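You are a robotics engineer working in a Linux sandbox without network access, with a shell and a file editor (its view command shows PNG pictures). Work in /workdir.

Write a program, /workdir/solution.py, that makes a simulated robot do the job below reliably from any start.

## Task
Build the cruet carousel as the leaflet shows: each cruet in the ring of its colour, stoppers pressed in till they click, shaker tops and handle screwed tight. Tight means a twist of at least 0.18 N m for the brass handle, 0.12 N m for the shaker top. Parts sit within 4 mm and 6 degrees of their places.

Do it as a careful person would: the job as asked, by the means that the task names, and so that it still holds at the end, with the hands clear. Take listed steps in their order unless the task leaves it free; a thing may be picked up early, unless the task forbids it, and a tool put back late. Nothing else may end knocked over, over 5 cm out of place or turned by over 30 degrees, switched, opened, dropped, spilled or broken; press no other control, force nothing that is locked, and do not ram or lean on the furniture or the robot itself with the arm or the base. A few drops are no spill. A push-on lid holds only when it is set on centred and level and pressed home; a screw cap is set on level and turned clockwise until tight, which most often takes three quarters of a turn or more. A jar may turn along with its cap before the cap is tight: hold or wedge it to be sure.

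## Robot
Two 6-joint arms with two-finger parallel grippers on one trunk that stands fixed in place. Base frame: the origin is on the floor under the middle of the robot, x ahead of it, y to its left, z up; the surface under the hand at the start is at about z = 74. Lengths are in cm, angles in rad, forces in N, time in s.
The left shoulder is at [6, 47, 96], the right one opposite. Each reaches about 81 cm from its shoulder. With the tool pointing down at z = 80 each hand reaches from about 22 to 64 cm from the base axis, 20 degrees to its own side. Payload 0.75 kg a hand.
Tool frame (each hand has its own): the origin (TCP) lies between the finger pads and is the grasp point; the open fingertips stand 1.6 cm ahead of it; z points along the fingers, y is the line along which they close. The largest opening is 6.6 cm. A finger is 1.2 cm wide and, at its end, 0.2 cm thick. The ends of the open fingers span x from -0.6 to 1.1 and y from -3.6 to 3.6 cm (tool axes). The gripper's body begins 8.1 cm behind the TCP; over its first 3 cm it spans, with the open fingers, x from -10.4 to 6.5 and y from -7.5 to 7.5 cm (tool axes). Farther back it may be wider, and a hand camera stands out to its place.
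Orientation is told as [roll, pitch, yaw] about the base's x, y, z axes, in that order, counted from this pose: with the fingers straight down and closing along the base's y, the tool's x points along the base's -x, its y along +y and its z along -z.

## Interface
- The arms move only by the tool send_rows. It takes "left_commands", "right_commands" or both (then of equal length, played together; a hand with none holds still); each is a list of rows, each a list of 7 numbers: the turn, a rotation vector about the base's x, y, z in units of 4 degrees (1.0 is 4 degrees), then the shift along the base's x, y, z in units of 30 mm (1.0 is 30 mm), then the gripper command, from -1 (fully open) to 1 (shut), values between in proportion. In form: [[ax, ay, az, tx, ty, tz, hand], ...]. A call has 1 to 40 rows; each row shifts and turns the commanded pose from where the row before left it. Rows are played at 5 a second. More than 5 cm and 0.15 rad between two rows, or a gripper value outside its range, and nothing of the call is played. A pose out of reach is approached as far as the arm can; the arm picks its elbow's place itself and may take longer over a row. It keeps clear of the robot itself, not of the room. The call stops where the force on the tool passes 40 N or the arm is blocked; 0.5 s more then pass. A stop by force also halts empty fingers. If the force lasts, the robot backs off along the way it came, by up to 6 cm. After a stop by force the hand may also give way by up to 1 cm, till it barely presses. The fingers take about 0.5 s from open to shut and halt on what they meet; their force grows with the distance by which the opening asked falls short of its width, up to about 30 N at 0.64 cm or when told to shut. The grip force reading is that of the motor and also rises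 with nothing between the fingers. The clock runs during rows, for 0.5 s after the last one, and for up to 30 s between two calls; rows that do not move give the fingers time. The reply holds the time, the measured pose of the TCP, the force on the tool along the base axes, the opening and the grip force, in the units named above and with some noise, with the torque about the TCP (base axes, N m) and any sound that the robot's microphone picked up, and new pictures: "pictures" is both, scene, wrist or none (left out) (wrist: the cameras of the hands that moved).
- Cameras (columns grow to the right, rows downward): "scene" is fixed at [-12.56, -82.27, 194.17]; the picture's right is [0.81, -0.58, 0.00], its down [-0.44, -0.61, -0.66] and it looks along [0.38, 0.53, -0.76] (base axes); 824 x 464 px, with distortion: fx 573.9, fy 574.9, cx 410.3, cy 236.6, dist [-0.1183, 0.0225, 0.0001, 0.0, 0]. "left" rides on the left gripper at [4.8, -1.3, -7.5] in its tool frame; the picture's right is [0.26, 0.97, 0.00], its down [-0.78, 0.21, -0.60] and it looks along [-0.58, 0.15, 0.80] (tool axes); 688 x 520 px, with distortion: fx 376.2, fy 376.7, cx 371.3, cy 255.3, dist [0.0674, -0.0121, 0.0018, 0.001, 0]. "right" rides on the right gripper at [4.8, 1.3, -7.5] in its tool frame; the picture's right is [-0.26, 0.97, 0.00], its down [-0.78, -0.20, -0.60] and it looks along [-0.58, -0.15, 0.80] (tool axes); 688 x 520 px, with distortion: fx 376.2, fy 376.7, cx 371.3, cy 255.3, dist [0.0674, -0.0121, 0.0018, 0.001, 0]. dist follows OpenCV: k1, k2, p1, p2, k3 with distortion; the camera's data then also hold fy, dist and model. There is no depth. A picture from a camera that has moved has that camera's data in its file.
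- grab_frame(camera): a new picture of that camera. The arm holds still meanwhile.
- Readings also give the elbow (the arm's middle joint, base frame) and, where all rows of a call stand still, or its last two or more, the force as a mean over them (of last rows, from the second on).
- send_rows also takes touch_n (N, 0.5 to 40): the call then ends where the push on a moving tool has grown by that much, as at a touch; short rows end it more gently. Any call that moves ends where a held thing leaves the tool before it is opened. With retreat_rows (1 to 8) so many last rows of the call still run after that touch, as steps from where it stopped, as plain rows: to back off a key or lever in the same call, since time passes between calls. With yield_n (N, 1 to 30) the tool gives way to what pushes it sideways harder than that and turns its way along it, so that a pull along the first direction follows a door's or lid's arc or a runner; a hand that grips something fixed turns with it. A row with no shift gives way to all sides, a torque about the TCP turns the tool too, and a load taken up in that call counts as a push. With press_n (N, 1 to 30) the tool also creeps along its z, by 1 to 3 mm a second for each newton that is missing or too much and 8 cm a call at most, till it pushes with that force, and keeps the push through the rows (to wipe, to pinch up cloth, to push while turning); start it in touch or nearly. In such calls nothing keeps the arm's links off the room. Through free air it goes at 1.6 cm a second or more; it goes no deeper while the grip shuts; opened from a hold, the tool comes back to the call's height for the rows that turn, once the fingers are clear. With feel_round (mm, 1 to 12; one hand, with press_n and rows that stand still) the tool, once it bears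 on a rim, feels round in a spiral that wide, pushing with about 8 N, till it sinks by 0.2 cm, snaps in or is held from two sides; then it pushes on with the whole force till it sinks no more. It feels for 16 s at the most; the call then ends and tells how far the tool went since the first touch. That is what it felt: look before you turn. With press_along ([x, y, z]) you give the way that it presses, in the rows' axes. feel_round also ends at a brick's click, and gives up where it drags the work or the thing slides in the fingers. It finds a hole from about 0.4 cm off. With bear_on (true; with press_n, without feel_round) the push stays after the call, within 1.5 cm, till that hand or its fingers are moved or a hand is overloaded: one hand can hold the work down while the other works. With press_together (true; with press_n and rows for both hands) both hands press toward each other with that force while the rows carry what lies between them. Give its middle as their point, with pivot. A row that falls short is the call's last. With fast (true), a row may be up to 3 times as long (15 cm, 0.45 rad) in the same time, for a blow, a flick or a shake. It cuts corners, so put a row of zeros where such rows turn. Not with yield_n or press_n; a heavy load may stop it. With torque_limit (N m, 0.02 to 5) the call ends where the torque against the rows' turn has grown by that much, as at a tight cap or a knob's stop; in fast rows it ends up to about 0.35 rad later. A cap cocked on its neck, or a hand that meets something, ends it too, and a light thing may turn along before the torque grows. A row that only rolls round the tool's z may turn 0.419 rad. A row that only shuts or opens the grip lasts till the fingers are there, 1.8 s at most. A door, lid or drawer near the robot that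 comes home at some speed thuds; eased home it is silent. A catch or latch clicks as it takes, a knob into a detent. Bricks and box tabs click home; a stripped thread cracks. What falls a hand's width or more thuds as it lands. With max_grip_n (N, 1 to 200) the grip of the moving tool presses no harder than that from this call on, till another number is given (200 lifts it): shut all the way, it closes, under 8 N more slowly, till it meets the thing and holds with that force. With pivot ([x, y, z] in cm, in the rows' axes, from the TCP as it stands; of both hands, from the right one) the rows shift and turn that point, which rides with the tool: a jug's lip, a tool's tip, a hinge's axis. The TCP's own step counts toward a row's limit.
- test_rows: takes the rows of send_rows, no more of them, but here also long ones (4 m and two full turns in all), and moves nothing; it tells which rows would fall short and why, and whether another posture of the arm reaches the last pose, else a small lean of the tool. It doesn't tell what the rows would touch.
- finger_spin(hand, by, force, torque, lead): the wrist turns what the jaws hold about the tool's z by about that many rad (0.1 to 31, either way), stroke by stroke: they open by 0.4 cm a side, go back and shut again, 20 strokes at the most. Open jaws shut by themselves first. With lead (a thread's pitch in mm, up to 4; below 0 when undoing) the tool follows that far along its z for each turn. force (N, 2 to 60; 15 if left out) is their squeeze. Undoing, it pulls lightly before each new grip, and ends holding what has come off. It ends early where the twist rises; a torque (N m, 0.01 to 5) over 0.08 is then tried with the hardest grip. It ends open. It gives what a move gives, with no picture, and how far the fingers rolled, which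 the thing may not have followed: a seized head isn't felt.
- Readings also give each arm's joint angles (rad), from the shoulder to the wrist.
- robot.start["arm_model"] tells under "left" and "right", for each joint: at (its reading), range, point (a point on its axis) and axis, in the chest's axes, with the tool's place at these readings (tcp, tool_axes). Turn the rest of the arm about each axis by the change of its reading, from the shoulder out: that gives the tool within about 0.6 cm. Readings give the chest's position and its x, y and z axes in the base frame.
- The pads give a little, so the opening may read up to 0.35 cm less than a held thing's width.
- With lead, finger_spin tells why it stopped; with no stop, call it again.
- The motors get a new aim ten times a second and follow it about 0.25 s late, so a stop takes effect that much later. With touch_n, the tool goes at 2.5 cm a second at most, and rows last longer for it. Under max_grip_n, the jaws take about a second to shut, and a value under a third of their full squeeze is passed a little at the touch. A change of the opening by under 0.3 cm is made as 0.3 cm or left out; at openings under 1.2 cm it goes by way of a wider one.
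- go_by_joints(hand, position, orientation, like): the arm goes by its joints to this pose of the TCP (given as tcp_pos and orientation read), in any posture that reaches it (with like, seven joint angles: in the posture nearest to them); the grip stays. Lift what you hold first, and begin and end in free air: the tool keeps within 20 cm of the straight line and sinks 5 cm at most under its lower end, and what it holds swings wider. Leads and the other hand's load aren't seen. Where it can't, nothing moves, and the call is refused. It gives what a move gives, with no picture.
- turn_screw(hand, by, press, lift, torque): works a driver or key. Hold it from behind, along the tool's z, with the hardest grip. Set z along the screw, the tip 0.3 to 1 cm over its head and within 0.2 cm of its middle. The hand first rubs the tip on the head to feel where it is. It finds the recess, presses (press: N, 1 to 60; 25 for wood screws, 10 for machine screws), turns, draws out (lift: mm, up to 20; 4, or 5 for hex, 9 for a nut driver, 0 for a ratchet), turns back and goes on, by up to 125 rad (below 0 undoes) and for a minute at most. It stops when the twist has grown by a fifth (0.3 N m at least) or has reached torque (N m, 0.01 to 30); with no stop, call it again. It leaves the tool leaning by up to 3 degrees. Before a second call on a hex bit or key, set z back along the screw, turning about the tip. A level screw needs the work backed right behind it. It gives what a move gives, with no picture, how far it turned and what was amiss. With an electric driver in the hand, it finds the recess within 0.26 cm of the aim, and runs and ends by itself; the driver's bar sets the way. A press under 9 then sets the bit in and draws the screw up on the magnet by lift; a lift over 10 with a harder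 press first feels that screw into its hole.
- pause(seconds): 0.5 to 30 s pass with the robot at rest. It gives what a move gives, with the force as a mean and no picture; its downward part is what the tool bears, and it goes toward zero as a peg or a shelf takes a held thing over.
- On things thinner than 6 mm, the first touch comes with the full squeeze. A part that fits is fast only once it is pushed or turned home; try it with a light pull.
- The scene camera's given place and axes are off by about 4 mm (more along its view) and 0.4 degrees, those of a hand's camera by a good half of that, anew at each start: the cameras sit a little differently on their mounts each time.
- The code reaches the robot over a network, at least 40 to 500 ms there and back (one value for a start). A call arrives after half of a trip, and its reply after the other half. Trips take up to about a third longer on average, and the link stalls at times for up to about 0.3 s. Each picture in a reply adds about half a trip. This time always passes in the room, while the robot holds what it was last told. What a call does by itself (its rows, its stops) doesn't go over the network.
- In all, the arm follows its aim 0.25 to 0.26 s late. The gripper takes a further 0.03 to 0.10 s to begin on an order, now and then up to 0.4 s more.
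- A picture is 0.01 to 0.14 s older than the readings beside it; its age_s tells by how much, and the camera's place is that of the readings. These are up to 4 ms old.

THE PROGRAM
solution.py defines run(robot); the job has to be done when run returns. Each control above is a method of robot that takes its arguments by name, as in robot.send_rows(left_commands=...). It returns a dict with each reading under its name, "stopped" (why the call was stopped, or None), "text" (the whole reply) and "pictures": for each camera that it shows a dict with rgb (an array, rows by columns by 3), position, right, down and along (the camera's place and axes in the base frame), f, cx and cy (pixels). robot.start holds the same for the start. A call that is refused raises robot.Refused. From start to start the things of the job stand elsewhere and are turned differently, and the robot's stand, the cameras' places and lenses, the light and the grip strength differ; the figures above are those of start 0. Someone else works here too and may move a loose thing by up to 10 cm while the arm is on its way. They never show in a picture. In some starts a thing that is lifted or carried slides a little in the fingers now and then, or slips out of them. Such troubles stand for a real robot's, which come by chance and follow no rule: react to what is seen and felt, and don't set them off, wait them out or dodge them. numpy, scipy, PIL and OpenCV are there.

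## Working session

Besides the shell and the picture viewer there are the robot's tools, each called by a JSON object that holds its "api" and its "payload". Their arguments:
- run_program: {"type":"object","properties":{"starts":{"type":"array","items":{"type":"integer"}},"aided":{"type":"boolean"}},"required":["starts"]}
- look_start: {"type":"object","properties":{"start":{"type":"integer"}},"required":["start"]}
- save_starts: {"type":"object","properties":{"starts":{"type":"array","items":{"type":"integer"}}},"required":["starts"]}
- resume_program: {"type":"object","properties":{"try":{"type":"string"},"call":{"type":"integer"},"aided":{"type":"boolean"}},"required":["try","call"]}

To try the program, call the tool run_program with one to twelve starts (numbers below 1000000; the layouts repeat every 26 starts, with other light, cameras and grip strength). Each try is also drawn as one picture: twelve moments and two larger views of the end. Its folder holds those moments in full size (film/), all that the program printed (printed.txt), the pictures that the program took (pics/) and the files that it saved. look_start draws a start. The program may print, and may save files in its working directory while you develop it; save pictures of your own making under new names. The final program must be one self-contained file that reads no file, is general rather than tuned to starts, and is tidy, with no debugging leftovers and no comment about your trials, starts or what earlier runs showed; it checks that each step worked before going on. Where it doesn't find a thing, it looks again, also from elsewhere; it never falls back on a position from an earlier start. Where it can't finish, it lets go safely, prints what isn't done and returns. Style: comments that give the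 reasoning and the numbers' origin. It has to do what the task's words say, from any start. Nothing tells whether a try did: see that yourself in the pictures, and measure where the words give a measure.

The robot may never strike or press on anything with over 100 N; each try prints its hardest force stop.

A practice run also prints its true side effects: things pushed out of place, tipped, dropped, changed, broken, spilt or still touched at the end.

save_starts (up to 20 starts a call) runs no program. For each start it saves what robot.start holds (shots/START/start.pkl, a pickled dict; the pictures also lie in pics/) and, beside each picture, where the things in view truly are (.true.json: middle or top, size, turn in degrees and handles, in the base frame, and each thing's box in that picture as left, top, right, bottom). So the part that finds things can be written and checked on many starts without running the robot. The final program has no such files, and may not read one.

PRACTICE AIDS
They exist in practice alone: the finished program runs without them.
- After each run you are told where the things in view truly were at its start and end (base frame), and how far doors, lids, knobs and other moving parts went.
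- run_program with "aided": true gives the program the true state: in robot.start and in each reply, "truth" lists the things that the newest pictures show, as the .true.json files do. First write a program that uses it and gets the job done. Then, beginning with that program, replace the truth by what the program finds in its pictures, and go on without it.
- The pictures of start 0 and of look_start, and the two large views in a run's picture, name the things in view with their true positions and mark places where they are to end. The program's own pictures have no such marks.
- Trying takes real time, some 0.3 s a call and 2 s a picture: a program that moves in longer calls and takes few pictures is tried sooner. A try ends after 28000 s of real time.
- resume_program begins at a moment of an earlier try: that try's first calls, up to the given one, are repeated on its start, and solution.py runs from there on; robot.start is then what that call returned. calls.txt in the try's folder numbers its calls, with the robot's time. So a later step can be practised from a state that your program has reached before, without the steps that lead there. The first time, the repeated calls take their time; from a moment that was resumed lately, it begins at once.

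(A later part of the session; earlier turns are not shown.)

```bash
cd /workdir; cat src/d_shape.py src/e_parts.py
```

```text
class Shape:
    """A solid of revolution: its section as (radius, height) corners, going out, up and back in.

    rims lists the corners that show as crisp circles (all, if left out); limbs tells whether its
    sides show too; a hole is not solid.
    """

    def __init__(self, section, rims=None, limbs=True, solid=True):
        self.section = np.array(section, float)
        self.rims = self.section[self.section[:, 0] > 0 if rims is None else np.array(rims, int)]
        self.radius, self.height = self.section.max(axis=0)
        a, b = self.section, np.roll(self.section, -1, axis=0)
        real = (a[:, 0] > 0) | (b[:, 0] > 0)
        self.a, self.b = a[real], b[real]
        self.normals = unit((self.b - self.a)[:, ::-1] * [1.0, -1.0])
        self.limbs, self.solid = limbs, solid
        # Its outer corners and the middles between them, each with all that lies below, fill it out.
        outer = np.r_[self.section, (self.a + self.b) / 2]
        hidden = ((outer[:, None] <= outer).all(axis=2) & (outer[:, None] < outer).any(axis=2)).any(axis=1)
        self.steps = np.unique(outer[~hidden], axis=0)

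    def edges(self, eye, spacing):
        """Points and tangents of the rims and limbs, as seen from eye (all in its own axes)."""
        points, tangents = [np.zeros((0, 3))], [np.zeros((0, 3))]
        for r, z in self.rims:
            phi = np.linspace(0, 2 * math.pi, int(np.clip(2 * math.pi * r / spacing, 12, 160)), endpoint=False)
            c, s = np.cos(phi), np.sin(phi)
            points.append(np.c_[r * c, r * s, np.full(len(phi), z)])
            tangents.append(np.c_[-s, c, np.zeros(len(phi))])
        off, bearing = max(math.hypot(eye[0], eye[1]), 1e-6), math.atan2(eye[1], eye[0])
        for a, b, n in zip(self.a, self.b, self.normals) if self.limbs else ():
            cosine = (a[0] - n[1] / n[0] * (eye[2] - a[1])) / off if n[0] > 0.05 else 2.0
            if abs(cosine) < 1:
                count = max(1, int(np.linalg.norm(b - a) / spacing))
                rz = a + (b - a) * ((np.arange(count) + 0.5) / count)[:, None]
                for phi in (bearing + math.acos(cosine), bearing - math.acos(cosine)):
                    lift = np.array([heading(phi), UP])
                    points.append(rz @ lift)
                    tangents.append(np.tile(unit(b - a) @ lift, (count, 1)))
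        return np.concatenate(points), np.concatenate(tangents)

    def surface(self, count=160):
        """Points spread evenly over its faces, and their normals."""
        area = np.cumsum(np.linalg.norm(self.b - self.a, axis=1) * (self.a + self.b)[:, 0])
        k = np.arange(count)
        face = np.searchsorted(area, (k + 0.5) / count * area[-1])
        rz = self.a[face] + (self.b - self.a)[face] * (0.2 + 0.6 * (k * 0.7549 % 1))[:, None]
        out = np.c_[np.cos(k * 2.39996), np.sin(k * 2.39996)]  # the golden angle
        return np.c_[out * rz[:, :1], rz[:, 1]], np.c_[out * self.normals[face, :1], self.normals[face, 1]]

    def blocks(self, points, eye):
        """Whether the sight lines from points to eye cut one of its faces (each is a cone)."""
        d = eye - points
        far = np.linalg.norm(d, axis=1, keepdims=True)
        d = d / far
        aa = (d[:, :2] ** 2).sum(axis=1, keepdims=True)
        bb = (d[:, :2] * points[:, :2]).sum(axis=1, keepdims=True)
        cc = (points[:, :2] ** 2).sum(axis=1, keepdims=True)
        nr, nz = self.normals.T
        k0, k1 = (self.normals * self.a).sum(axis=1) - nz * points[:, 2:], -nz * d[:, 2:]
        A, B, C = nr ** 2 * aa - k1 ** 2, nr ** 2 * bb - k0 * k1, nr ** 2 * cc - k0 ** 2
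        square = B * B - A * C
        hit = np.zeros(len(points), bool)
        side = self.b - self.a
        for sign in (1.0, -1.0):
            t = (-B + sign * np.sqrt(np.maximum(square, 0))) / np.where(np.abs(A) < 1e-12, 1e-12, A)
            r = np.sqrt(np.maximum(aa * t * t + 2 * bb * t + cc, 0)) - self.a[:, 0]
            z = points[:, 2:] + t * d[:, 2:] - self.a[:, 1]
            along = (r * side[:, 0] + z * side[:, 1]) / (side ** 2).sum(axis=1)
            hit |= ((square > -1e-9) & (t > 0.06) & (t < far) & (along >= 0) & (along <= 1)
                    & (np.abs(r * nr + z * nz) < 1e-3)).any(axis=1)
        return hit


class Sphere(Shape):
    """A ball resting on its origin; only its silhouette shows."""

    def __init__(self, radius):
        angles = np.linspace(0, math.pi, 9)
        super().__init__(radius * np.c_[np.sin(angles).round(6), 1 - np.cos(angles)], rims=[])

    def edges(self, eye, spacing):
        centre = UP * self.radius
        towards, sine = unit(eye - centre), self.radius / np.linalg.norm(eye - centre)
        a = unit(np.cross(towards, [0.8, 0.6, 0.0]))
        b = np.cross(towards, a)
        phi = np.linspace(0, 2 * math.pi, int(np.clip(2 * math.pi * self.radius / spacing, 16, 80)), endpoint=False)
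        c, s = np.cos(phi)[:, None], np.sin(phi)[:, None]
        return centre + self.radius * (sine * towards + math.sqrt(1 - sine ** 2) * (c * a + s * b)), c * b - s * a


class Thing:
    """A part: its pose (origin in the middle of its underside) and its pieces, each a shape with an offset."""

    def __init__(self, kind, pose):
        self.kind, self.pose = kind, pose
        self.pieces = KINDS[kind]
        self.radius = self.pieces[0][0].radius
        self.height = self.pieces[0][0].height
        self.size = math.hypot(self.radius, self.height / 2) + 0.1  # of a sphere that holds it

    def middle(self):
        return self.pose.apply(UP * self.height / 2)

    def skin(self):
        """Points all over it, in its own axes."""
        shape = self.pieces[0][0]
        out = np.array([heading(a) for a in np.arange(20) * math.pi / 10])
        return np.concatenate([shape.surface(int(40 + 6 * self.radius ** 2))[0]] + [out * r + UP * z for r, z in shape.section])

    def upright(self):
        return self.pose.tilt() < 0.35

    def posts(self):
        """Upright cylinders (x, y, radius, top) that together hold it."""
        if self.upright():
            return np.array([[*p[:2], r, p[2]] for shape, offset in self.pieces if shape.solid
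                             for r, z in shape.steps for p in [self.pose.apply(offset + UP * z)]])
        section = self.pieces[0][0].section
        return np.array([[*p[:2], self.radius, p[2] + self.radius * math.sin(self.pose.tilt())]
                         for p in self.pose.apply(np.outer(np.linspace(0.15, 0.85, 4) * section[:, 1].max(), UP))])

    def blocks(self, points, eye):
        points, eye = self.pose.local(points), self.pose.local(eye)
        near = np.linalg.norm(np.cross(unit(eye - points), UP * self.height / 2 - points), axis=1) < self.size
        hit = np.zeros(len(points), bool)
        if near.any():
            for shape, offset in self.pieces:
                if shape.solid:
                    hit[near] |= shape.blocks(points[near] - offset, eye - offset)
        return hit

    def visible(self, points, view, others):
        keep = view.in_sight(points)
        for thing in [self] + [t for t in others if t is not self]:
            if keep.any() and (thing is self or thing.may_hide(self, view.pose.p)):
                keep[keep] = ~thing.blocks(points[keep], view.pose.p)
        return keep

    def may_hide(self, other, eye):
        a, b = self.middle() - eye, other.middle() - eye
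        near, far = np.linalg.norm(a), np.linalg.norm(b)
        return (near - self.size < far + other.size
                and np.linalg.norm(a / near - b / far) < 1.3 * (self.size / near + other.size / far))

    def colour(self, views, others=(), piece=0):
        """The median colour of one piece's visible surface, as shares of the cameras' white."""
        shape, offset = self.pieces[piece]
        points, normals = shape.surface()
        points, normals = self.pose.apply(points + offset), normals @ self.pose.R.T
        colours = [np.zeros((1, 3))]
        for view in views:
            facing = points[np.sum(unit(view.pose.p - points) * normals, axis=1) > 0.4]
            facing = facing[self.visible(facing, view, others)]
            if len(facing):
                colours.append(view.sample(view.project(facing)) / view.chain.white)
        return np.median(np.concatenate(colours), axis=0)

    def outline(self, view, others=(), pixels=5.0):
        """Its visible edges in a view, about that many pixels apart: points and picture normals."""
        eye = self.pose.local(view.pose.p)
        if not view.may_show(self.middle(), self.size):
            return np.zeros((0, 3)), np.zeros((0, 2))
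        spacing = pixels * max(np.linalg.norm(eye), 6.0) / view.focal[0]
        parts = [shape.edges(eye - offset, spacing) for shape, offset in self.pieces]
        points = self.pose.apply(np.concatenate([p + offset for (p, _), (_, offset) in zip(parts, self.pieces)]))
        tangents = np.concatenate([t for _, t in parts]) @ self.pose.R.T
        keep = self.visible(points, view, others)
        points, tangents = points[keep], tangents[keep]
        along = unit(view.project(points + 0.01 * tangents) - view.project(points))
        return points, along[:, ::-1] * [1.0, -1.0]


def edge_strength(view, pixels, normals, reach):
    """Colour contrast across each edge, at offsets of half a pixel out to reach on both sides."""
    steps = np.arange(-2 * reach - 2, 2 * reach + 3) * 0.5
    line = pixels[:, None] + steps[None, :, None] * normals[:, None]
    aside = normals[:, None, ::-1] * [1.5, -1.5]
    colours = view.sample(np.stack([line - aside, line, line + aside])).mean(axis=0)
    # Dividing by the brightness's root keeps edges in the shade comparable with those in the light.
    change = colours[:, 4:] - colours[:, :-4]
    return np.linalg.norm(change, axis=2) / np.sqrt(colours[:, 2:-2].mean(axis=2) + 15.0), steps[2:-2]


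def nearest_edges(view, pixels, normals, reach):
    """For each predicted edge the offset (px) of the best edge near it, and how clear that is (0..1)."""
    strength, steps = edge_strength(view, pixels, normals, int(math.ceil(reach)) + 1)
    mid = strength[:, 1:-1]
    peak = (mid >= strength[:, :-2]) & (mid > strength[:, 2:])
    clear = mid ** 2 / (mid ** 2 + 0.9 ** 2)  # the grain alone gives about 0.3
    merit = np.where(peak, clear * np.sqrt(np.sqrt(mid)) * np.exp(-(steps[1:-1] / reach) ** 2), 0.0)
    k, rows = merit.argmax(axis=1), np.arange(len(pixels))
    left, top, right = (strength[rows, k + i] for i in range(3))
    offset = steps[k + 1] + 0.25 * (left - right) / np.minimum(left - 2 * top + right, -1e-6)
    found = merit[rows, k] > 0
    return np.where(found, offset, 0.0), np.where(found, clear[rows, k], 0.0)


def edge_equations(thing, view, others, reach):
    """Edge misses of a thing in a view: (change with its twist, misses in px, weights, points)."""
    points, normals = thing.outline(view, others)
    if len(points) < 4:
        return np.zeros((0, 6)), np.zeros(0), np.zeros(0), np.zeros((0, 3))
    offset, clear = nearest_edges(view, view.project(points), normals, reach)
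    across = np.einsum("ni,nij->nj", normals, view.by_point(points))
    weight = clear / (1 + (offset / (0.35 * reach + 0.3)) ** 2) ** 2
    return np.c_[across, np.cross(points - thing.pose.p, across)], offset, weight, points


def fit(loose, views, others=(), reaches=(8, 5, 3, 2, 2), trusted=None):
    """Moves things until their edges lie on those of the pictures; returns for each the share that do.

    loose lists (things, spread): these things may be off together, about the first one's origin, by
    six sizes (cm, rad) along the base axes, or by twists given as rows. Each view but the trusted
    one may be shifted by the half millimetre that the calibration leaves.
    """
    bases = [np.diag(spread) if np.ndim(spread) == 1 else np.array(spread) for _, spread in loose]
    bases = [basis[np.abs(basis).sum(axis=1) > 0] for basis in bases]
    ends = np.cumsum([0] + [len(basis) for basis in bases])
    twists = {thing: np.zeros((ends[-1], 6)) for group, _ in loose for thing in group}
    for (group, _), basis, first in zip(loose, bases, ends):
        for thing in group:
            swing = np.cross(basis[:, 3:], thing.pose.p - group[0].pose.p)
            twists[thing][first:first + len(basis)] = np.c_[basis[:, :3] + swing, basis[:, 3:]]
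    total, others = np.zeros(ends[-1]), list(dict.fromkeys([*twists, *others]))
    for reach in reaches:
        H, g = np.eye(len(total)), -total
        tally = {thing: np.array([0.0, 5.0]) for thing in twists}
        for view in views:
            N = np.zeros((len(total) + 4,) * 2)
            for thing, twist in twists.items():
                J, offset, weight, _ = edge_equations(thing, view, others, reach)
                A = np.c_[J[:, :3] * (0.0 if view is trusted else 0.05), J @ twist.T, offset]
                N += A.T @ (A * weight[:, None])
                tally[thing] += weight.sum(), len(weight)
            N = N[3:, 3:] - N[3:, :3] @ np.linalg.solve(N[:3, :3] + np.eye(3), N[:3, 3:])
            H, g = H + N[:-1, :-1], g + N[:-1, -1]
        step = np.linalg.solve(H, g)
        total = total + step
        for thing, twist in twists.items():
            thing.pose = thing.pose.moved(step @ twist)
    return {thing: good / count for thing, (good, count) in tally.items()}


TABLE = 74.0  # from the robot's description
TRAY = 74.5  # the trays' floors are 5 mm thick
POCKET_CIRCLE, RING_CIRCLE = 4.6, 6.8


def _one(*args, **kwargs):
    return [(Shape(*args, **kwargs), np.zeros(3))]


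def _around(shape, radius, count):
    return [(shape, radius * heading(2 * math.pi * k / count)) for k in range(count)]


# The kit's parts (cm), measured by fitting these sections to close views from several sides.
_SHAKER = _one([(0, 0), (1.82, 0), (2.0, 0.25), (2.0, 4.23), (1.4, 4.66), (1.4, 6.0), (1.03, 6.0), (1.03, 4.6),
                (0, 4.6)], rims=[1, 3, 4, 5, 6])
_BOTTLE = _one([(0, 0), (1.8, 0), (2.0, 0.27), (1.98, 4.88), (1.08, 6.27), (1.08, 7.62), (0.65, 7.62), (0.65, 6.2),
                (0, 6.2)], rims=[1, 4, 5, 6])
KINDS = {
    "foot": _one([(0, 0), (8.5, 0), (8.5, 1.0), (8.02, 1.55), (5.32, 1.55), (3.89, 1.55), (0.6, 1.55), (0.6, 6.7),
                  (0.5, 6.88), (0.4, 6.88), (0.4, 9.0), (0.28, 9.15), (0, 9.15)], rims=[1, 2, 3, 4, 5, 6, 8, 11]),
    "cage": _one([(0.65, 0), (6.1, 0), (6.1, 1.0), (1.4, 1.0), (1.4, 1.87), (0.65, 1.87)])
    + _around(Shape([(1.06, 0), (1.2, 0), (1.2, 1.0), (1.06, 1.0)], rims=[3], limbs=False, solid=False),
              POCKET_CIRCLE, 6),
    "ball": [(Sphere(1.0), np.zeros(3))],
    "platter": _one([(0.65, 0), (9.8, 0), (9.8, 0.87), (9.65, 1.0), (1.69, 1.0), (1.69, 3.22), (0.68, 3.22)],
                    rims=[1, 2, 4, 5, 6])
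    + _around(Shape([(0, 1.0), (2.42, 1.0), (2.42, 1.8), (2.32, 1.8), (2.13, 1.58), (2.13, 1.03), (0, 1.03)],
                    rims=[1, 2, 4, 5]), RING_CIRCLE, 5),
    "collar": _one([(0.45, 0), (1.4, 0), (1.4, 0.8), (0.52, 0.8)]),
    "handle": _one([(0, 0), (1.26, 0), (1.26, 1.59), (0.55, 2.09), (0.55, 4.3), (1.27, 4.61), (1.27, 5.81),
                    (0.78, 6.33), (0, 6.33)]),
    "pepper": _SHAKER,
    "salt": _SHAKER,
    "chilli": _one([(0, 0), (1.85, 0), (2.0, 0.22), (2.0, 4.8), (1.64, 4.8), (1.64, 0.8), (0, 0.8)], rims=[1, 3, 4]),
    "vinegar": _BOTTLE,
    "soy": _BOTTLE,
    "lid": _one([(0, 0), (1.5, 0), (1.5, 0.68), (2.0, 0.68), (2.0, 0.98), (0.69, 1.42), (0.69, 2.58), (0.5, 2.8),
                 (0, 2.8)]),
    "stopper": _one([(0, 0), (0.5, 0), (0.63, 0.15), (0.63, 0.9), (1.1, 0.9), (1.1, 2.2), (0.8, 2.58), (0, 2.58)],
                    rims=[1, 4, 6]),
    "top": _one([(0, 0), (1.66, 0), (1.66, 1.56), (0, 1.56)]),
}
```

```bash
cd /workdir; cat src/f_find.py src/g_arm.py
```

```text
def calibrate(views, chains, tracks, things=(), rounds=12):
    """Finds both arms' reading errors from the feature tracks and, once found, the parts' edges.

    The features tie the views together; the parts, which stand at known heights, fix the rest.
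    Returns the share of the features that fit.
    """
    prior, each = np.tile(Chain.SPREAD, len(chains)) ** -2.0, len(Chain.SPREAD)
    for k in range(rounds):
        H, g, follow, share = feature_equations(views, chains, tracks, 1.5 if things else max(1.5, 40 * 0.6 ** k))
        H, g = H + np.diag(prior), g + prior * np.concatenate([chain.errors for chain in chains])
        solutions = []
        for thing in things:
            rows = [np.zeros((0, len(g) + 4))]
            for view in views:
                J, offset, weight, points = edge_equations(thing, view, things, max(2.0, 6.0 - 1.5 * k))
                by_error = np.zeros((len(J), len(g)))
                first = each * chains.index(view.chain)
                by_camera = -np.c_[J[:, :3], np.cross(points - view.pose.p, J[:, :3])]
                by_error[:, first:first + each] = by_camera @ view.by_errors()
                # Neighbouring edge points err alike: a part counts for some 40 of them in a view.
                weight = weight * 40.0 / (40.0 + weight.sum()) / 0.5 ** 2
                rows.append(np.c_[J[:, [0, 1, 5]], by_error, -offset] * np.sqrt(weight)[:, None])
            A = np.concatenate(rows)
            N = A.T @ A
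            solved = np.linalg.solve(N[:3, :3] + np.diag([1.0, 1.0, 100.0]), N[:3, 3:])
            N = N[3:, 3:] - N[3:, :3] @ solved
            H, g = H + N[:-1, :-1], g + N[:-1, -1]
            solutions.append(solved)
        step = -np.linalg.solve(H, g)
        follow(step)
        for thing, solved in zip(things, solutions):
            x, y, spin = -solved @ np.r_[step, 1.0]
            thing.pose = thing.pose.moved(np.array([x, y, 0, 0, 0, spin]))
        for i, chain in enumerate(chains):
            chain.errors += step[each * i:each * i + each]
        for view in views:
            view.update()
    return share


class Chart:
    """A patch of the table as the views show it from above, level by level."""

    def __init__(self, views, low, high, cell=0.1):
        self.views, self.cell = views, cell
        self.xs, self.ys = (np.arange(a, b, cell) for a, b in zip(low, high))
        self.fields = {}

    def points(self, z, stride=1):
        x, y = np.meshgrid(self.xs[::stride], self.ys[::stride], indexing="ij")
        return np.stack([x, y, np.full(x.shape, z)], axis=-1)

    def from_above(self, view, z):
        """A view redrawn on the level z: (slices of the chart, colours, weights); None if it shows none of it."""
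        coarse = self.points(z, 8)
        pixels = view.project(coarse).astype(np.float32)
        rise = view.pose.p - coarse
        far = np.linalg.norm(rise, axis=-1)
        # Far and slanting parts of a view are too coarse to count.
        weight = view.clear_at(pixels) * np.clip(4 * (rise[..., 2] / far - 0.45), 0, 1) * np.clip((50 - far) / 20, 0, 1)
        i, j = np.nonzero(weight)
        if len(i) < 4 or i.min() == i.max() or j.min() == j.max():
            return None
        part = np.s_[i.min():i.max() + 1, j.min():j.max() + 1]
        size = (8 * (j.max() - j.min()), 8 * (i.max() - i.min()))
        fine = [cv2.warpAffine(a[part].astype(np.float32), np.diag([8.0, 8.0, 1.0])[:2], size) for a in (pixels, weight)]
        return (np.s_[8 * i.min():8 * i.max(), 8 * j.min():8 * j.max()],
                cv2.remap(view.smooth, fine[0], None, cv2.INTER_LINEAR).astype(np.float32), fine[1] * view.clear_at(fine[0]))

    def field(self, z):
        """The mean direction of edges on a level, as a complex number of twice their angle, and its weight.

        Edges that truly lie on the level agree between the views; all others average out.
        """
        z = round(z, 1)
        if z not in self.fields:
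            total, count = (np.zeros((len(self.xs), len(self.ys)), kind) for kind in (np.complex64, np.float32))
            for view in self.views:
                drawn = self.from_above(view, z)
                if drawn:
                    part, colours, weight = drawn
                    root = np.sqrt(colours + 15.0)  # as in edge_strength
                    gx, gy = (cv2.Sobel(root, cv2.CV_32F, *order) for order in ((0, 1), (1, 0)))
                    xx, yy, xy = (np.einsum("ijk,ijk->ij", a, b) for a, b in ((gx, gx), (gy, gy), (gx, gy)))
                    total[part] += weight * (xx - yy + 2j * xy) / (xx + yy + 1.5)
                    count[part] += weight
            self.fields[z] = total / (count + 0.3)
        return self.fields[z]

    def circles(self, radius, z):
        """How well a circle on the level z shows round each point of the chart (up to 1)."""
        n = int(radius / self.cell) + 3
        offset = (np.arange(-n, n + 1)[:, None] + 1j * np.arange(-n, n + 1)) * self.cell
        ring = np.exp(-((np.abs(offset) - radius) / self.cell) ** 2)
        kernel = ring / ring.sum() * np.exp(2j * np.angle(offset))
        field = self.field(z)
        return sum(cv2.filter2D(np.ascontiguousarray(a), -1, b.astype(np.float32), borderType=cv2.BORDER_CONSTANT)
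                   for a, b in ((field.real, kernel.real), (field.imag, kernel.imag)))

    def peaks(self, score, count, apart):
        places, score = [], score.copy()
        n = int(apart / self.cell)
        for _ in range(count):
            i, j = np.unravel_index(score.argmax(), score.shape)
            places.append((self.xs[i], self.ys[j], float(score[i, j])))
            score[max(i - n, 0):i + n + 1, max(j - n, 0):j + n + 1] = -1
        return places


# The circles (radius, height) by which each kind is first spotted from above.
MARKS = {
    "foot": [(5.32, 1.55), (3.89, 1.55), (8.5, 1.0)],
    "cage": [(6.1, 1.0), (0.65, 1.87)],
    "ball": [(1.05, 1.0)],
    "platter": [(9.8, 0.95), (1.69, 3.22)],
    "collar": [(1.4, 0.8), (0.5, 0.8)],
    "handle": [(0.78, 6.33), (1.27, 5.81)],
    "pepper": [(1.4, 6.0), (1.03, 6.0)],
    "salt": [(1.4, 6.0), (1.03, 6.0)],
    "chilli": [(2.0, 4.8), (1.64, 4.8)],
    "vinegar": [(1.08, 7.62), (0.65, 7.62)],
    "soy": [(1.08, 7.62), (0.65, 7.62)],
    "lid": [(2.0, 0.98)],
    "stopper": [(0.8, 2.58), (1.1, 2.0)],
    "top": [(1.66, 1.56)],
}


def candidates(chart, kind, base, known, count):
    """Upright things of a kind at the likeliest free places of a chart, standing at the height base."""
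    score = sum(chart.circles(r, base + z) for r, z in MARKS[kind]) / len(MARKS[kind])
    shape = KINDS[kind][0][0]
    for other in known:
        if other.pose.p[2] + other.height > base + 0.2 and other.pose.p[2] < base + 0.4:
            apart = np.hypot(chart.xs[:, None] - other.pose.p[0], chart.ys - other.pose.p[1])
            score[apart < other.radius + shape.radius - 0.8] = -1
    things = []
    for x, y, merit in chart.peaks(score, count, 1.2):
        if merit > 0.2:
            thing = Thing(kind, Pose([x, y, base]))
            if len(thing.pieces) > 1:
                find_spin(thing, chart.views)
            things.append(thing)
    return things


def find_spin(thing, views, others=()):
    """Turns the cage or the platter about its axis until its pockets or rings lie on those of the pictures.

    It turns by half their pitch at the most, so each piece keeps its number.
    """
    pitch = 2 * math.pi / (len(thing.pieces) - 1)
    shape, offset = thing.pieces[1]
    spins = np.arange(-0.5, 0.5, 0.01) * pitch
    phi = np.arange(20) * math.pi / 10
    out = np.c_[np.cos(phi), np.sin(phi), 0 * phi]
    centres = np.array([[turn(UP * spin) @ piece[1] for piece in thing.pieces[1:]] for spin in spins])
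    total, count = np.zeros(len(spins)), np.zeros(len(spins))
    for view in views:
        if view.may_show(thing.middle(), thing.size):
            # Inside a pocket or ring the colour is another than just outside.
            inner, outer = (view.project(thing.pose.apply(centres[:, :, None] + out * (shape.radius + d)
                                                          + UP * (shape.height + 1.0) / 2)) for d in (-0.45, 0.45))
            flat = inner.reshape(len(spins), -1, 2).astype(np.float32)
            clear = view.clear_at(flat) * view.clear_at(outer.reshape(flat.shape).astype(np.float32))
            change = np.linalg.norm(np.sqrt(view.sample(inner) + 15) - np.sqrt(view.sample(outer) + 15), axis=-1)
            total += (np.minimum(change, 3.0).reshape(clear.shape) * clear).sum(axis=1)
            count += clear.sum(axis=1)
    thing.pose = Pose(thing.pose.p, thing.pose.R @ turn(UP * spins[np.argmax(total / (count + 10))]))


FULL_OPENING = 6.6
WRIST_REACH = 59.2  # shoulder to wrist; the arm is straight at 60.6, and steers badly just before


class Arm:
    """Moves one hand to true poses, in spite of reading errors and joint friction."""

    # A joint follows its command only once that leads by this much (its friction over its stiffness).
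    PLAY = np.radians([0.2, 0.65, 0.25, 0.2, 0.25, 0.3])
    RUN = np.radians([0.7, 1.6, 0.8, 1.0, 1.0, 1.5])
    SENSE = np.array([1.0, 1.0, 1.0, 1.0, 1.0, 1.0])

    def __init__(self, link, side):
        self.link, self.side = link, side
        self.chain = Chain(link.reply, side)
        self.slack = np.zeros(6)  # how far each joint's command is thought to lead it
        self.strain = np.zeros(6)  # and how much farther, since something is in the hand's way
        self.aim = None
        self.grip = -1.0
        self.held, self.hold = None, None  # the part in the hand, and its pose in tool axes

    def reading(self, name):
        return self.link.reply[self.side + "_" + name]

    @property
    def opening(self):
        return float(self.reading("grip_width"))

    def read_pose(self):
        return Pose(self.reading("tcp_pos"), Rotation.from_euler("xyz", self.reading("orientation")).as_matrix() @ TOOL_DOWN)

    def joints(self):
        """Read joint angles, sharpened by the tool's pose, which is told more finely."""
        q = np.array(self.reading("joint angles"))[Chain.JOINTS]
        miss = self.chain.frames(q)[0].twist_to(self.read_pose())
        J = self.chain.jacobian(q) * np.array([1, 1, 1, 20, 20, 20])[:, None]
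        return q + np.linalg.solve(J.T @ J + 0.5 * np.eye(6), J.T @ (miss * [1, 1, 1, 20, 20, 20]))

    def pose(self):
        return self.chain.correction(self.joints()) @ self.read_pose()

    def bearing(self, point):
        """The heading from the shoulder to a point."""
        return math.atan2(point[1] - self.chain.shoulder[1], point[0] - self.chain.shoulder[0])

    def reach_left(self, pose):
        """How much nearer than its limit the wrist is for this pose (cm)."""
        wrist = pose.p - pose.R[:, 2] * np.linalg.norm(self.chain.tool.p - self.chain.points[4])
        return WRIST_REACH - np.linalg.norm(wrist - self.chain.shoulder - self.chain.errors[12:15])

    def within_reach(self, pose):
        """The pose, drawn in towards the shoulder as far as is needed."""
        while self.reach_left(pose) < 0:
            pose = pose.shifted(-0.3 * heading(self.bearing(pose.p)))
        return pose

    def joints_for(self, pose):
        """The joint readings at which the hand truly has this pose; None if it can't."""
        q = self.chain.solve(self.chain.base().inverse() @ pose) if self.reach_left(pose) > -0.9 else None
        if q is None:
            return None
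        q = q - self.chain.errors[:6]
        inside = (q > self.chain.limits[:, 0] + 0.04) & (q < self.chain.limits[:, 1] - 0.04)
        return q if inside.all() and q[4] > 0.12 else None

    def way(self, start, goal, pace):
        """Poses a row apart from start to goal, with gentle ends and at most pace cm a row.

        The way bends round the shoulder, so it is in reach if both its ends are.
        """
        centre = self.chain.shoulder * [1, 1, 0]
        swing = wrap(self.bearing(goal.p) - self.bearing(start.p))
        back = turn(-UP * swing)
        twist = start.twist_to(Pose(back @ (goal.p - centre) + centre, back @ goal.R))
        rows = max(np.linalg.norm(goal.p - start.p) / pace, (np.linalg.norm(twist[3:]) + abs(swing)) / 0.12)
        ramp = min(2, int(rows / 2))
        steps = np.r_[np.arange(1, ramp + 1) / (ramp + 1), np.ones(max(1, math.ceil(rows - ramp)))]
        steps = np.r_[steps, steps[:ramp][::-1]]
        poses = []
        for share in np.cumsum(steps) / steps.sum():
            R = turn(UP * swing * share)
            poses.append(Pose(centre - R @ centre, R) @ start.moved(twist * share))
        return poses

    def joints_along(self, poses):
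        path = [self.joints_for(pose) for pose in poses]
        for pose, q in zip(poses, path):
            if q is None:
                raise Trouble("the %s hand can't reach %s" % (self.side, np.round(pose.p, 1)))
        return path

    def rows_for(self, path):
        """Rows that take the joints along path, each joint's command leading it by its play."""
        q = self.joints()
        command = self.chain.frames(q + self.slack + self.strain)[0]
        rows, self.strain, self.aim = [], np.zeros(6), path[-1]
        for aim in path:
            # A joint that has hardly anything to do is left in its friction.
            urge = np.clip(np.abs(aim - q) / np.radians(0.12) - 0.25, 0, 1)
            self.slack = self.slack + urge * (np.sign(aim - q) * self.PLAY - self.slack)
            q, target = aim, self.chain.frames(aim + self.slack)[0]
            twist = command.twist_to(target)
            pieces = math.ceil(max(np.linalg.norm(twist[:3]) / 4.9, np.linalg.norm(twist[3:]) / 0.147, 1e-9))
            rows += [row(twist / pieces, self.grip)] * pieces
            command = target
        return rows

    def path_through(self, goals, pace):
        poses = [self.pose()]
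        for goal in goals:
            poses += self.way(poses[-1], goal, pace)
        return self.joints_along(poses[1:])

    def move(self, *goals, pace=4.0, **options):
        return self.link.send({self: self.rows_for(self.path_through(goals, pace))}, **options)

    def push(self, goal, pace=0.5, **options):
        """Moves to a goal that something may keep the hand from; returns what is left of the way."""
        if not self.move(goal, pace=pace, **options):
            self.strain = self.aim - self.joints()
        return self.pose().twist_to(goal)

    def run_in(self, q, lift):
        """Joint angles of a short last run to q in which every joint slides one way.

        The hand comes down by lift; joints that have no part in that still go by more than their
        play, so that they all stop the same distance behind their commands each time.
        """
        down = np.linalg.lstsq(self.chain.jacobian(q), np.r_[-UP, 0, 0, 0], rcond=1e-4)[0]
        sense = np.where(np.abs(down) > 0.001, np.sign(down), self.SENSE)
        run = sense * np.maximum(np.abs(down) * lift, self.RUN)
        return [q - run * share for share in (1.0, 1.0, 0.65, 0.3, 0.0)]

    def approach(self, goal, via=(), lift=1.5, pace=4.0):
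        """Comes to goal from a little above; returns what is left of the way (a twist)."""
        path = self.run_in(self.joints_along([goal])[0], lift)
        top = self.chain.true_pose(path[0])
        self.link.send({self: self.rows_for(self.path_through([*via, top], pace)[:-1] + path)})
        return self.pose().twist_to(goal)

    def set_opening(self, width, **options):
        self.grip = float(np.clip(1 - 2 * width / FULL_OPENING, -1, 1))
        self.link.send({self: [row(np.zeros(6), self.grip)]}, **options)

    def facing(self, target, distance, yaw, lean):
        """The pose at which the camera sees target from that distance, between the fingertips."""
        eye = np.array([4.8, 1.3 if self.side == "right" else -1.3, -7.5])
        R = attitude(yaw, lean)
        return Pose(target - R @ (eye + distance * unit(np.array([0.0, 0.0, 2.5]) - eye)), R)

    def look(self):
        picture = self.link.call("grab_frame", camera=self.side)["pictures"][self.side]
        return View(picture, self.chain, self.joints(), self.read_pose(), self.opening)


def row(twist, grip):
    """A row of send_rows: turns count in 4 degrees, shifts in 3 cm."""
    return [float(x) for x in np.r_[np.degrees(twist[3:]) / 4, twist[:3] / 3, grip]]


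class Trouble(Exception):
    """A step did not go as planned."""


class Link:
    """The line to the robot; keeps the newest readings."""

    def __init__(self, robot):
        self.robot = robot
        self.reply = dict(robot.start)

    def call(self, name, **arguments):
        answer = getattr(self.robot, name)(**arguments)
        self.reply.update(answer)
        return answer

    def send(self, rows_by_arm, **options):
        """Plays rows, 40 at a call, for one hand or both; ends early where a call is stopped."""
        length = max(len(rows) for rows in rows_by_arm.values())
        for first in range(0, length, 40):
            commands = {arm.side + "_commands": (rows + [row(np.zeros(6), arm.grip)] * (length - len(rows)))[first:first + 40]
                        for arm, rows in rows_by_arm.items()}
            if self.call("send_rows", **commands, **options)["stopped"]:
                break
        return self.reply["stopped"]
```

```bash
cd /workdir; cat src/h_plan.py src/i_work.py dev/exlib.py dev/devrun.py dev/go.sh dev/build.sh
```

```text
# Per kind: the width gripped, the lowest height on the part that a fingertip may come to, and the
# height at which it is best gripped (cm above its underside).
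GRIPS = {
    "foot": (1.2, 2.0, 3.4),
    "cage": (2.8, 1.15, 1.5),
    "ball": (2.0, 0.7, 1.0),
    "platter": (3.38, 1.3, 2.4),
    "collar": (2.8, 0.13, 0.5),
    "handle": (2.5, 4.2, 5.25),
    "pepper": (4.0, 2.0, 3.3),
    "salt": (4.0, 2.0, 3.3),
    "chilli": (4.0, 2.2, 3.5),
    "vinegar": (4.0, 2.4, 3.7),
    "soy": (4.0, 2.4, 3.7),
    "lid": (1.38, 1.45, 2.05),
    "stopper": (2.2, 1.1, 1.7),
    "top": (3.32, 0.2, 0.85),
}


def grip_pose(kind, lean):
    """The tool's pose in a part's own axes when it holds the part with this lean."""
    _, lowest, best = GRIPS[kind]
    corner = 0.6 * abs(math.sin(lean))  # a leaning fingertip dips by half its width
    depth = float(np.clip((best - lowest - corner) / math.cos(lean), 0.2, TIP_Z))
    R = attitude(0.0, lean)
    return Pose(UP * (lowest + corner + depth * math.cos(lean)) - R @ [PAD_X, 0.0, TIP_Z - depth], R)


def gap(points, posts, above=1.0):
    """The least distance from points to posts (x, y, radius, top); height over a post counts above times."""
    low, high = points.min(axis=0), points.max(axis=0)
    grown = posts[:, 2:3] + 3.0
    posts = posts[((posts[:, :2] > low[:2] - grown) & (posts[:, :2] < high[:2] + grown)).all(axis=1)
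                  & (posts[:, 3] > low[2] - 3.0)]
    if not len(posts):
        return 3.0
    points = points[points[:, 2] < posts[:, 3].max() + 3.0]
    beside = np.hypot(points[:, :1] - posts[:, 0], points[:, 1:2] - posts[:, 1]) - posts[:, 2]
    over = (points[:, 2:] - posts[:, 3]) * above
    return min(3.0, float(np.where((beside > 0) & (over > 0), np.hypot(beside, over), np.maximum(beside, over)).min()))


def hand_gap(pose, opening, posts, own=None):
    """How clear the hand is of the posts; of those of the part it grips, only its body has to be.

    Fingertips may come close above a surface: heights are well known, and a touch there does no harm.
    """
    body = gap(pose.apply(BODY_POINTS), posts if own is None else np.r_[posts, own])
    return min(gap(pose.apply(finger_points(opening)), posts, above=6.0), body - 0.4)


def upright_frames(point, towards, count=24):
    """A part's possible axes when it stands at point: it is round, so they differ only in yaw."""
    return [Pose(point, turn(UP * (towards + 2 * math.pi * k / count))) for k in range(-count // 2, count // 2)]


def best_stance(arm, frames, grip, opening, posts, own, rise):
    """Among a part's frames the one in which the hand is best off: (merit, frame).

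    The hand has to reach it, also rise higher up, and to keep clear on the way down.
    """
    best = (-math.inf, None)
    for frame in frames:
        pose = frame @ grip
        left = min(arm.reach_left(pose), arm.reach_left(pose.shifted(UP * rise)))
        q = arm.joints_for(pose) if left > 0 else None
        if q is None:
            continue
        # Best are postures near the plain one, which leave the wrist room to turn either way.
        merit = 0.04 * min(left, 6.0) - 0.07 * abs(q[5]) - 0.1 * abs(q[3]) - max(0.0, 0.45 - q[4])
        if merit + 1.0 > best[0]:
            clear = min(hand_gap(pose.shifted(UP * up), opening, posts, own) for up in (0.0, 2.5))
            merit += min(clear, 0.5) + 0.5 * min(clear, 1.0) + 4.0 * min(clear - 0.25, 0.0)
            best = max(best, (merit, frame), key=lambda b: b[0])
    return best


class Bench:
    """What stands where, and the hands' ways between it."""

    def __init__(self, link):
        self.link = link
        self.left, self.right = Arm(link, "left"), Arm(link, "right")
        self.things = {}
        self.fixtures = np.array([[45.0, 0.0, 200.0, TABLE]])
        self.observer = None

    def other(self, arm):
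        return self.left if arm is self.right else self.right

    def posts(self, *left_out):
        held = [arm.held for arm in (self.left, self.right)]
        return np.concatenate([self.fixtures] + [t.posts() for t in self.things.values() if t not in (*held, *left_out)])

    def clearance(self, arm, pose, posts):
        """How far the hand, with what it holds, is from the posts."""
        points = [BODY_POINTS, finger_points(arm.opening if arm.held else FULL_OPENING * (1 - arm.grip) / 2)]
        if arm.held:
            points.append(arm.hold.apply(arm.held.skin()))
        return gap(pose.apply(np.concatenate(points)), posts)

    def clear_above(self, arm, pose, room=1.2):
        """The lowest pose straight above this one that leaves the hand that much room."""
        posts = self.posts()
        for rise in np.arange(0.0, 25.0, 0.5):
            if self.clearance(arm, pose.shifted(UP * rise), posts) >= room:
                break
        return pose.shifted(UP * rise)

    def route(self, arm, goal):
        """Poses on the way to goal: straight up, and over at the lowest height that is clear."""
        ends, posts = (arm.pose(), goal), self.posts()
        for rise in np.arange(0.0, 30.0, 1.5):
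            level = min(end.p[2] for end in ends) + rise
            tops = [end.shifted(UP * max(0.0, level - end.p[2])) for end in ends]
            tops = [arm.within_reach(top) if top.p[2] > end.p[2] else end for top, end in zip(tops, ends)]
            if all(self.clearance(arm, pose, posts) > 1.15 for pose in [tops[0]] + arm.way(*tops, 2.0)):
                break
        return [top for top, end in zip(tops, ends) if top is not end]

    def travel(self, arm, goal):
        return arm.move(*self.route(arm, goal), goal)

    def look(self, arm, loose, reaches=(12, 8, 5, 3, 2, 2)):
        """Fits things to a new picture of this hand's camera and, if it is watching, the other's."""
        views = [arm.look()]
        if self.observer is self.other(arm):
            views.append(self.observer.look())
            views[1].other_hands.append((views[0].tool, finger_hulls(arm.opening) + [block.planes for block in BODY]))
        if arm.held:
            arm.held.pose = views[0].tool @ arm.hold
        shares = fit(loose, views, self.things.values(), reaches, trusted=views[0])
        if arm.held:
            arm.hold = views[0].tool.inverse() @ arm.held.pose
        return shares

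    def watch(self, arm, point):
        """Sets a hand's camera to watch a point from its own side, out of the other hand's way."""
        pose = arm.facing(point, 27.0, arm.bearing(point), 0.55)
        self.travel(arm, pose)
        self.observer = arm

def cached(link,s):
    B=Bench(link)
    E,K=pickle.load(open(f'/workdir/dev/cache{s}.pkl','rb'))
    for a in(B.left,B.right): a.chain.errors,a.chain.white=E[a.side]
    B.things={n:Thing(k,Pose(p,R)) for n,k,p,R in K}
    return B
_look=Arm.look
def look(self):
    v=_look(self); keep(v,TAG[0],self.side); return v
TAG=['']; Arm.look=look
_fit=fit; FITS=[]; LOG=[]
def fit(loose,views,others=(),*a,**k):
    r=_fit(loose,views,others,*a,**k); FITS.append((len(VIEWS),len(views),[(t.kind,t.pose.p,t.pose.R,t in r) for t in dict.fromkeys([*r,*others])])); return r
def sh(r): return ' '.join('%s %.2f'%(t.kind,x) for t,x in r.items())
_call=Link.call
def call(self,name,**k):
    r=_call(self,name,**k); LOG.append((name,k,{a:b for a,b in r.items() if a!='pictures'})); return r
Link.call=call
def dump(): pickle.dump(LOG,open('log.pkl','wb')); pickle.dump(VIEWS,open('views.pkl','wb')); pickle.dump(FITS,open('fits.pkl','wb'))
def mm(e): return np.r_[10*e[:3],np.degrees(e[3:])].round(1)
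def plan(B,arm,t,seat,rise,leans=(0,.15,.3,.45,.6),skip=()):
    w=GRIPS[t.kind][0]; best=(-1e9,)
    for lean in leans:
        g=grip_pose(t.kind,lean)
        m1,f1=best_stance(arm,upright_frames(t.pose.p,arm.bearing(t.pose.p)),g,min(w+1.6,6.6),B.posts(t),t.posts(),3)
        m2,f2=best_stance(arm,upright_frames(seat,arm.bearing(seat)),g,w+.8,B.posts(t,*skip),None,rise)
        if f1 and f2 and m1+m2-lean>best[0]: best=(m1+m2-lean,lean,f1,f2,m1,m2)
    print('plan',t.kind,'lean',best[1],'merits %.2f %.2f'%best[4:]); return best[1:4]
def pick(B,arm,t,lean,frame,force=200,lift=True,loose=None):
    w=GRIPS[t.kind][0]; g=grip_pose(t.kind,lean); arm.grip=1-2*min(w+1.6,6.6)/6.6
    hover=B.clear_above(arm,frame@g); B.travel(arm,hover)
    p0=t.pose.p; r=B.look(arm,loose or [([t],(.5,.5,0,0,0,.05))])
    goal=Pose(t.pose.p,frame.R)@g; hover=goal.shifted(UP*(hover.p[2]-goal.p[2]))
    e=arm.approach(hover); arm.move(goal.shifted(UP*.3),pace=1.5); e2=arm.pose().twist_to(goal); arm.move(goal,pace=.3); e3=arm.pose().twist_to(goal)
    arm.set_opening(0,max_grip_n=force)
    print('pick',t.kind,'moved',10*(t.pose.p-p0),'%.2f'%r[t],'appr',mm(e)[:3],'desc',mm(e2)[:3],'fin',mm(e3)[:3],'w',arm.opening)
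    arm.held=t; arm.hold=arm.pose().inverse()@t.pose
    if lift:
        arm.move(B.clear_above(arm,arm.pose()),pace=1.5); h0=arm.hold
        r=B.look(arm,[([t],(.2,.2,.2,.05,.05,.03))]); print('  held',sh(r),mm(h0.twist_to(arm.hold)),'w',arm.opening)
def tool_for(arm,seat,R):
    axis=R@arm.hold.R[:,2]; v=np.cross(axis,UP); R=turn(unit(v)*math.atan2(np.linalg.norm(v),axis[2]))@R
    return Pose(seat-R@arm.hold.p,R)
def held_pose(arm): return arm.pose()@arm.hold
def miss(arm,seat): h=held_pose(arm); return np.r_[10*(h.p-seat),np.degrees(h.R[:2,2])].round(1)
def align(B,arm,loose,seat,R,entry,tol=.08,look=True):
    t=arm.held
    if look:
        goal=tool_for(arm,seat()+UP*(entry+1.),R); arm.approach(goal,via=B.route(arm,goal.shifted(UP*1.5))); s0=seat(); h0=arm.hold
        r=B.look(arm,[([t],(.1,.1,.1,.03,.03,.03))]+loose)
        print('  look',sh(r),'target',10*(seat()-s0),'hold',mm(h0.twist_to(arm.hold)),'miss',miss(arm,seat()))
    for k in range(5):
        arm.approach(tool_for(arm,seat()+UP*(entry+.35),R)); m=miss(arm,seat()); print('  appr',m,end='')
        if np.hypot(*m[:2])<tol*10: break
        arm.strain=(1-1/(k+2))*(arm.aim-arm.joints())
    print()
def dip(arm,seat,z):
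    arm.push(arm.pose().shifted(UP*(seat[2]+z-held_pose(arm).p[2])),pace=.3); print('  dip',z,miss(arm,seat),'F',arm.reading('wrist_force'),extra(arm))
def lower(arm,seat,R,z,pace=.6,**o):
    arm.push(tool_for(arm,seat+UP*z,R),pace=pace,**o); print('  lower',z,miss(arm,seat),'F',arm.reading('wrist_force'),arm.reading('ft_torque'),extra(arm))
def extra(arm):
    r=arm.link.reply; return [l for l in r['text'].split('\n') if not l.startswith(('left_','right_','chest','t:')) and 'joints allow' not in l] or ''
def let_go(B,arm,spread=(.3,.3,.2,.03,.03,.05)):
    t=arm.held; t.pose=held_pose(arm); arm.set_opening(arm.opening+1.0); x=extra(arm); arm.held=None
    arm.move(B.clear_above(arm,arm.pose()),pace=1.5); r=B.look(arm,[([t],spread)]); print('  left',t.kind,t.pose.p,np.degrees(t.pose.R[:2,2]),sh(r),x,'t %.0f'%arm.link.reply['t'])
BENCH=[]
def save_state(B):
    pickle.dump(dict(things=[(n,t.kind,t.pose.p,t.pose.R) for n,t in B.things.items()],arms={a.side:(a.chain.errors,a.chain.white,a.slack+a.strain,a.grip,[n for n,t in B.things.items() if t is a.held],a.hold and (a.hold.p,a.hold.R)) for a in(B.left,B.right)},start={k:v for k,v in START.items() if k!='pictures'}),open('state.pkl','wb'))
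START={}
def resumed(robot,run):
    S=pickle.load(open(f'/workdir/runs/{run}/state.pkl','rb')); START.update(S['start'])
    link=Link(robot); link.reply={**S['start'],**link.reply}; B=Bench(link)
    B.things={n:Thing(k,Pose(p,R)) for n,k,p,R in S['things']}
    for a in(B.left,B.right):
        a.chain.errors,a.chain.white,a.slack,a.grip,h,hold=S['arms'][a.side]
        if h: a.held=B.things[h[0]]; a.hold=Pose(*hold)
    BENCH.append(B); return B
def run(robot):
    try: go(robot)
    finally:
        dump()
        if BENCH: save_state(BENCH[0])
def park(B,arm):
    s=1 if arm is B.left else -1; B.travel(arm,Pose([30,s*38,97],attitude(0)))
    if B.observer is arm: B.observer=None

import pickle, os, time
np.set_printoptions(precision=2,suppress=True,linewidth=200)
VIEWS=[]
def keep(v,tag,side):
    VIEWS.append(dict(tag=tag,side=side,rgb=v.rgb,read=(v.read.p,v.read.R),focal=v.focal,centre=v.centre,dist=v.dist,q=v.q,tool=(v.read_tool.p,v.read_tool.R),opening=v.opening,errors=v.chain.errors.copy()))
    return v
def dump(): pickle.dump(VIEWS,open('views.pkl','wb'))
def say(arm,tag=''):
    r=arm.link.reply
    print(f"{tag} t={r['t']:.0f} {arm.side[0]} p={arm.pose().p} F={arm.reading('wrist_force')} T={arm.reading('ft_torque')} w={arm.opening} gf={arm.reading('finger_force')} stop={r['stopped']}",[l for l in r['text'].split('\n') if not l.startswith(('left_','right_','chest','t:')) and 'joints allow' not in l and l!=r['stopped']] or '')
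def cam_at(arm,target,dist,yaw,lean):
    R=attitude(yaw,lean); return Pose(np.array(target)-R@(np.array([4.8,1.3 if arm.side=='right' else -1.3,-7.5])+dist*unit(np.array([-4.8,-1.3 if arm.side=='right' else 1.3,10.]))),R)
#!/bin/bash
cd /workdir; cat dev/devrun.py dev/exlib.py dev/$1.py > /tmp/r.py; dev/build.sh /tmp/r.py; python -m py_compile solution.py
#!/bin/bash
cd /workdir; cat src/[a-y]_*.py > dev/lib.py; cat dev/lib.py ${1:-src/z_run.py} > solution.py
```

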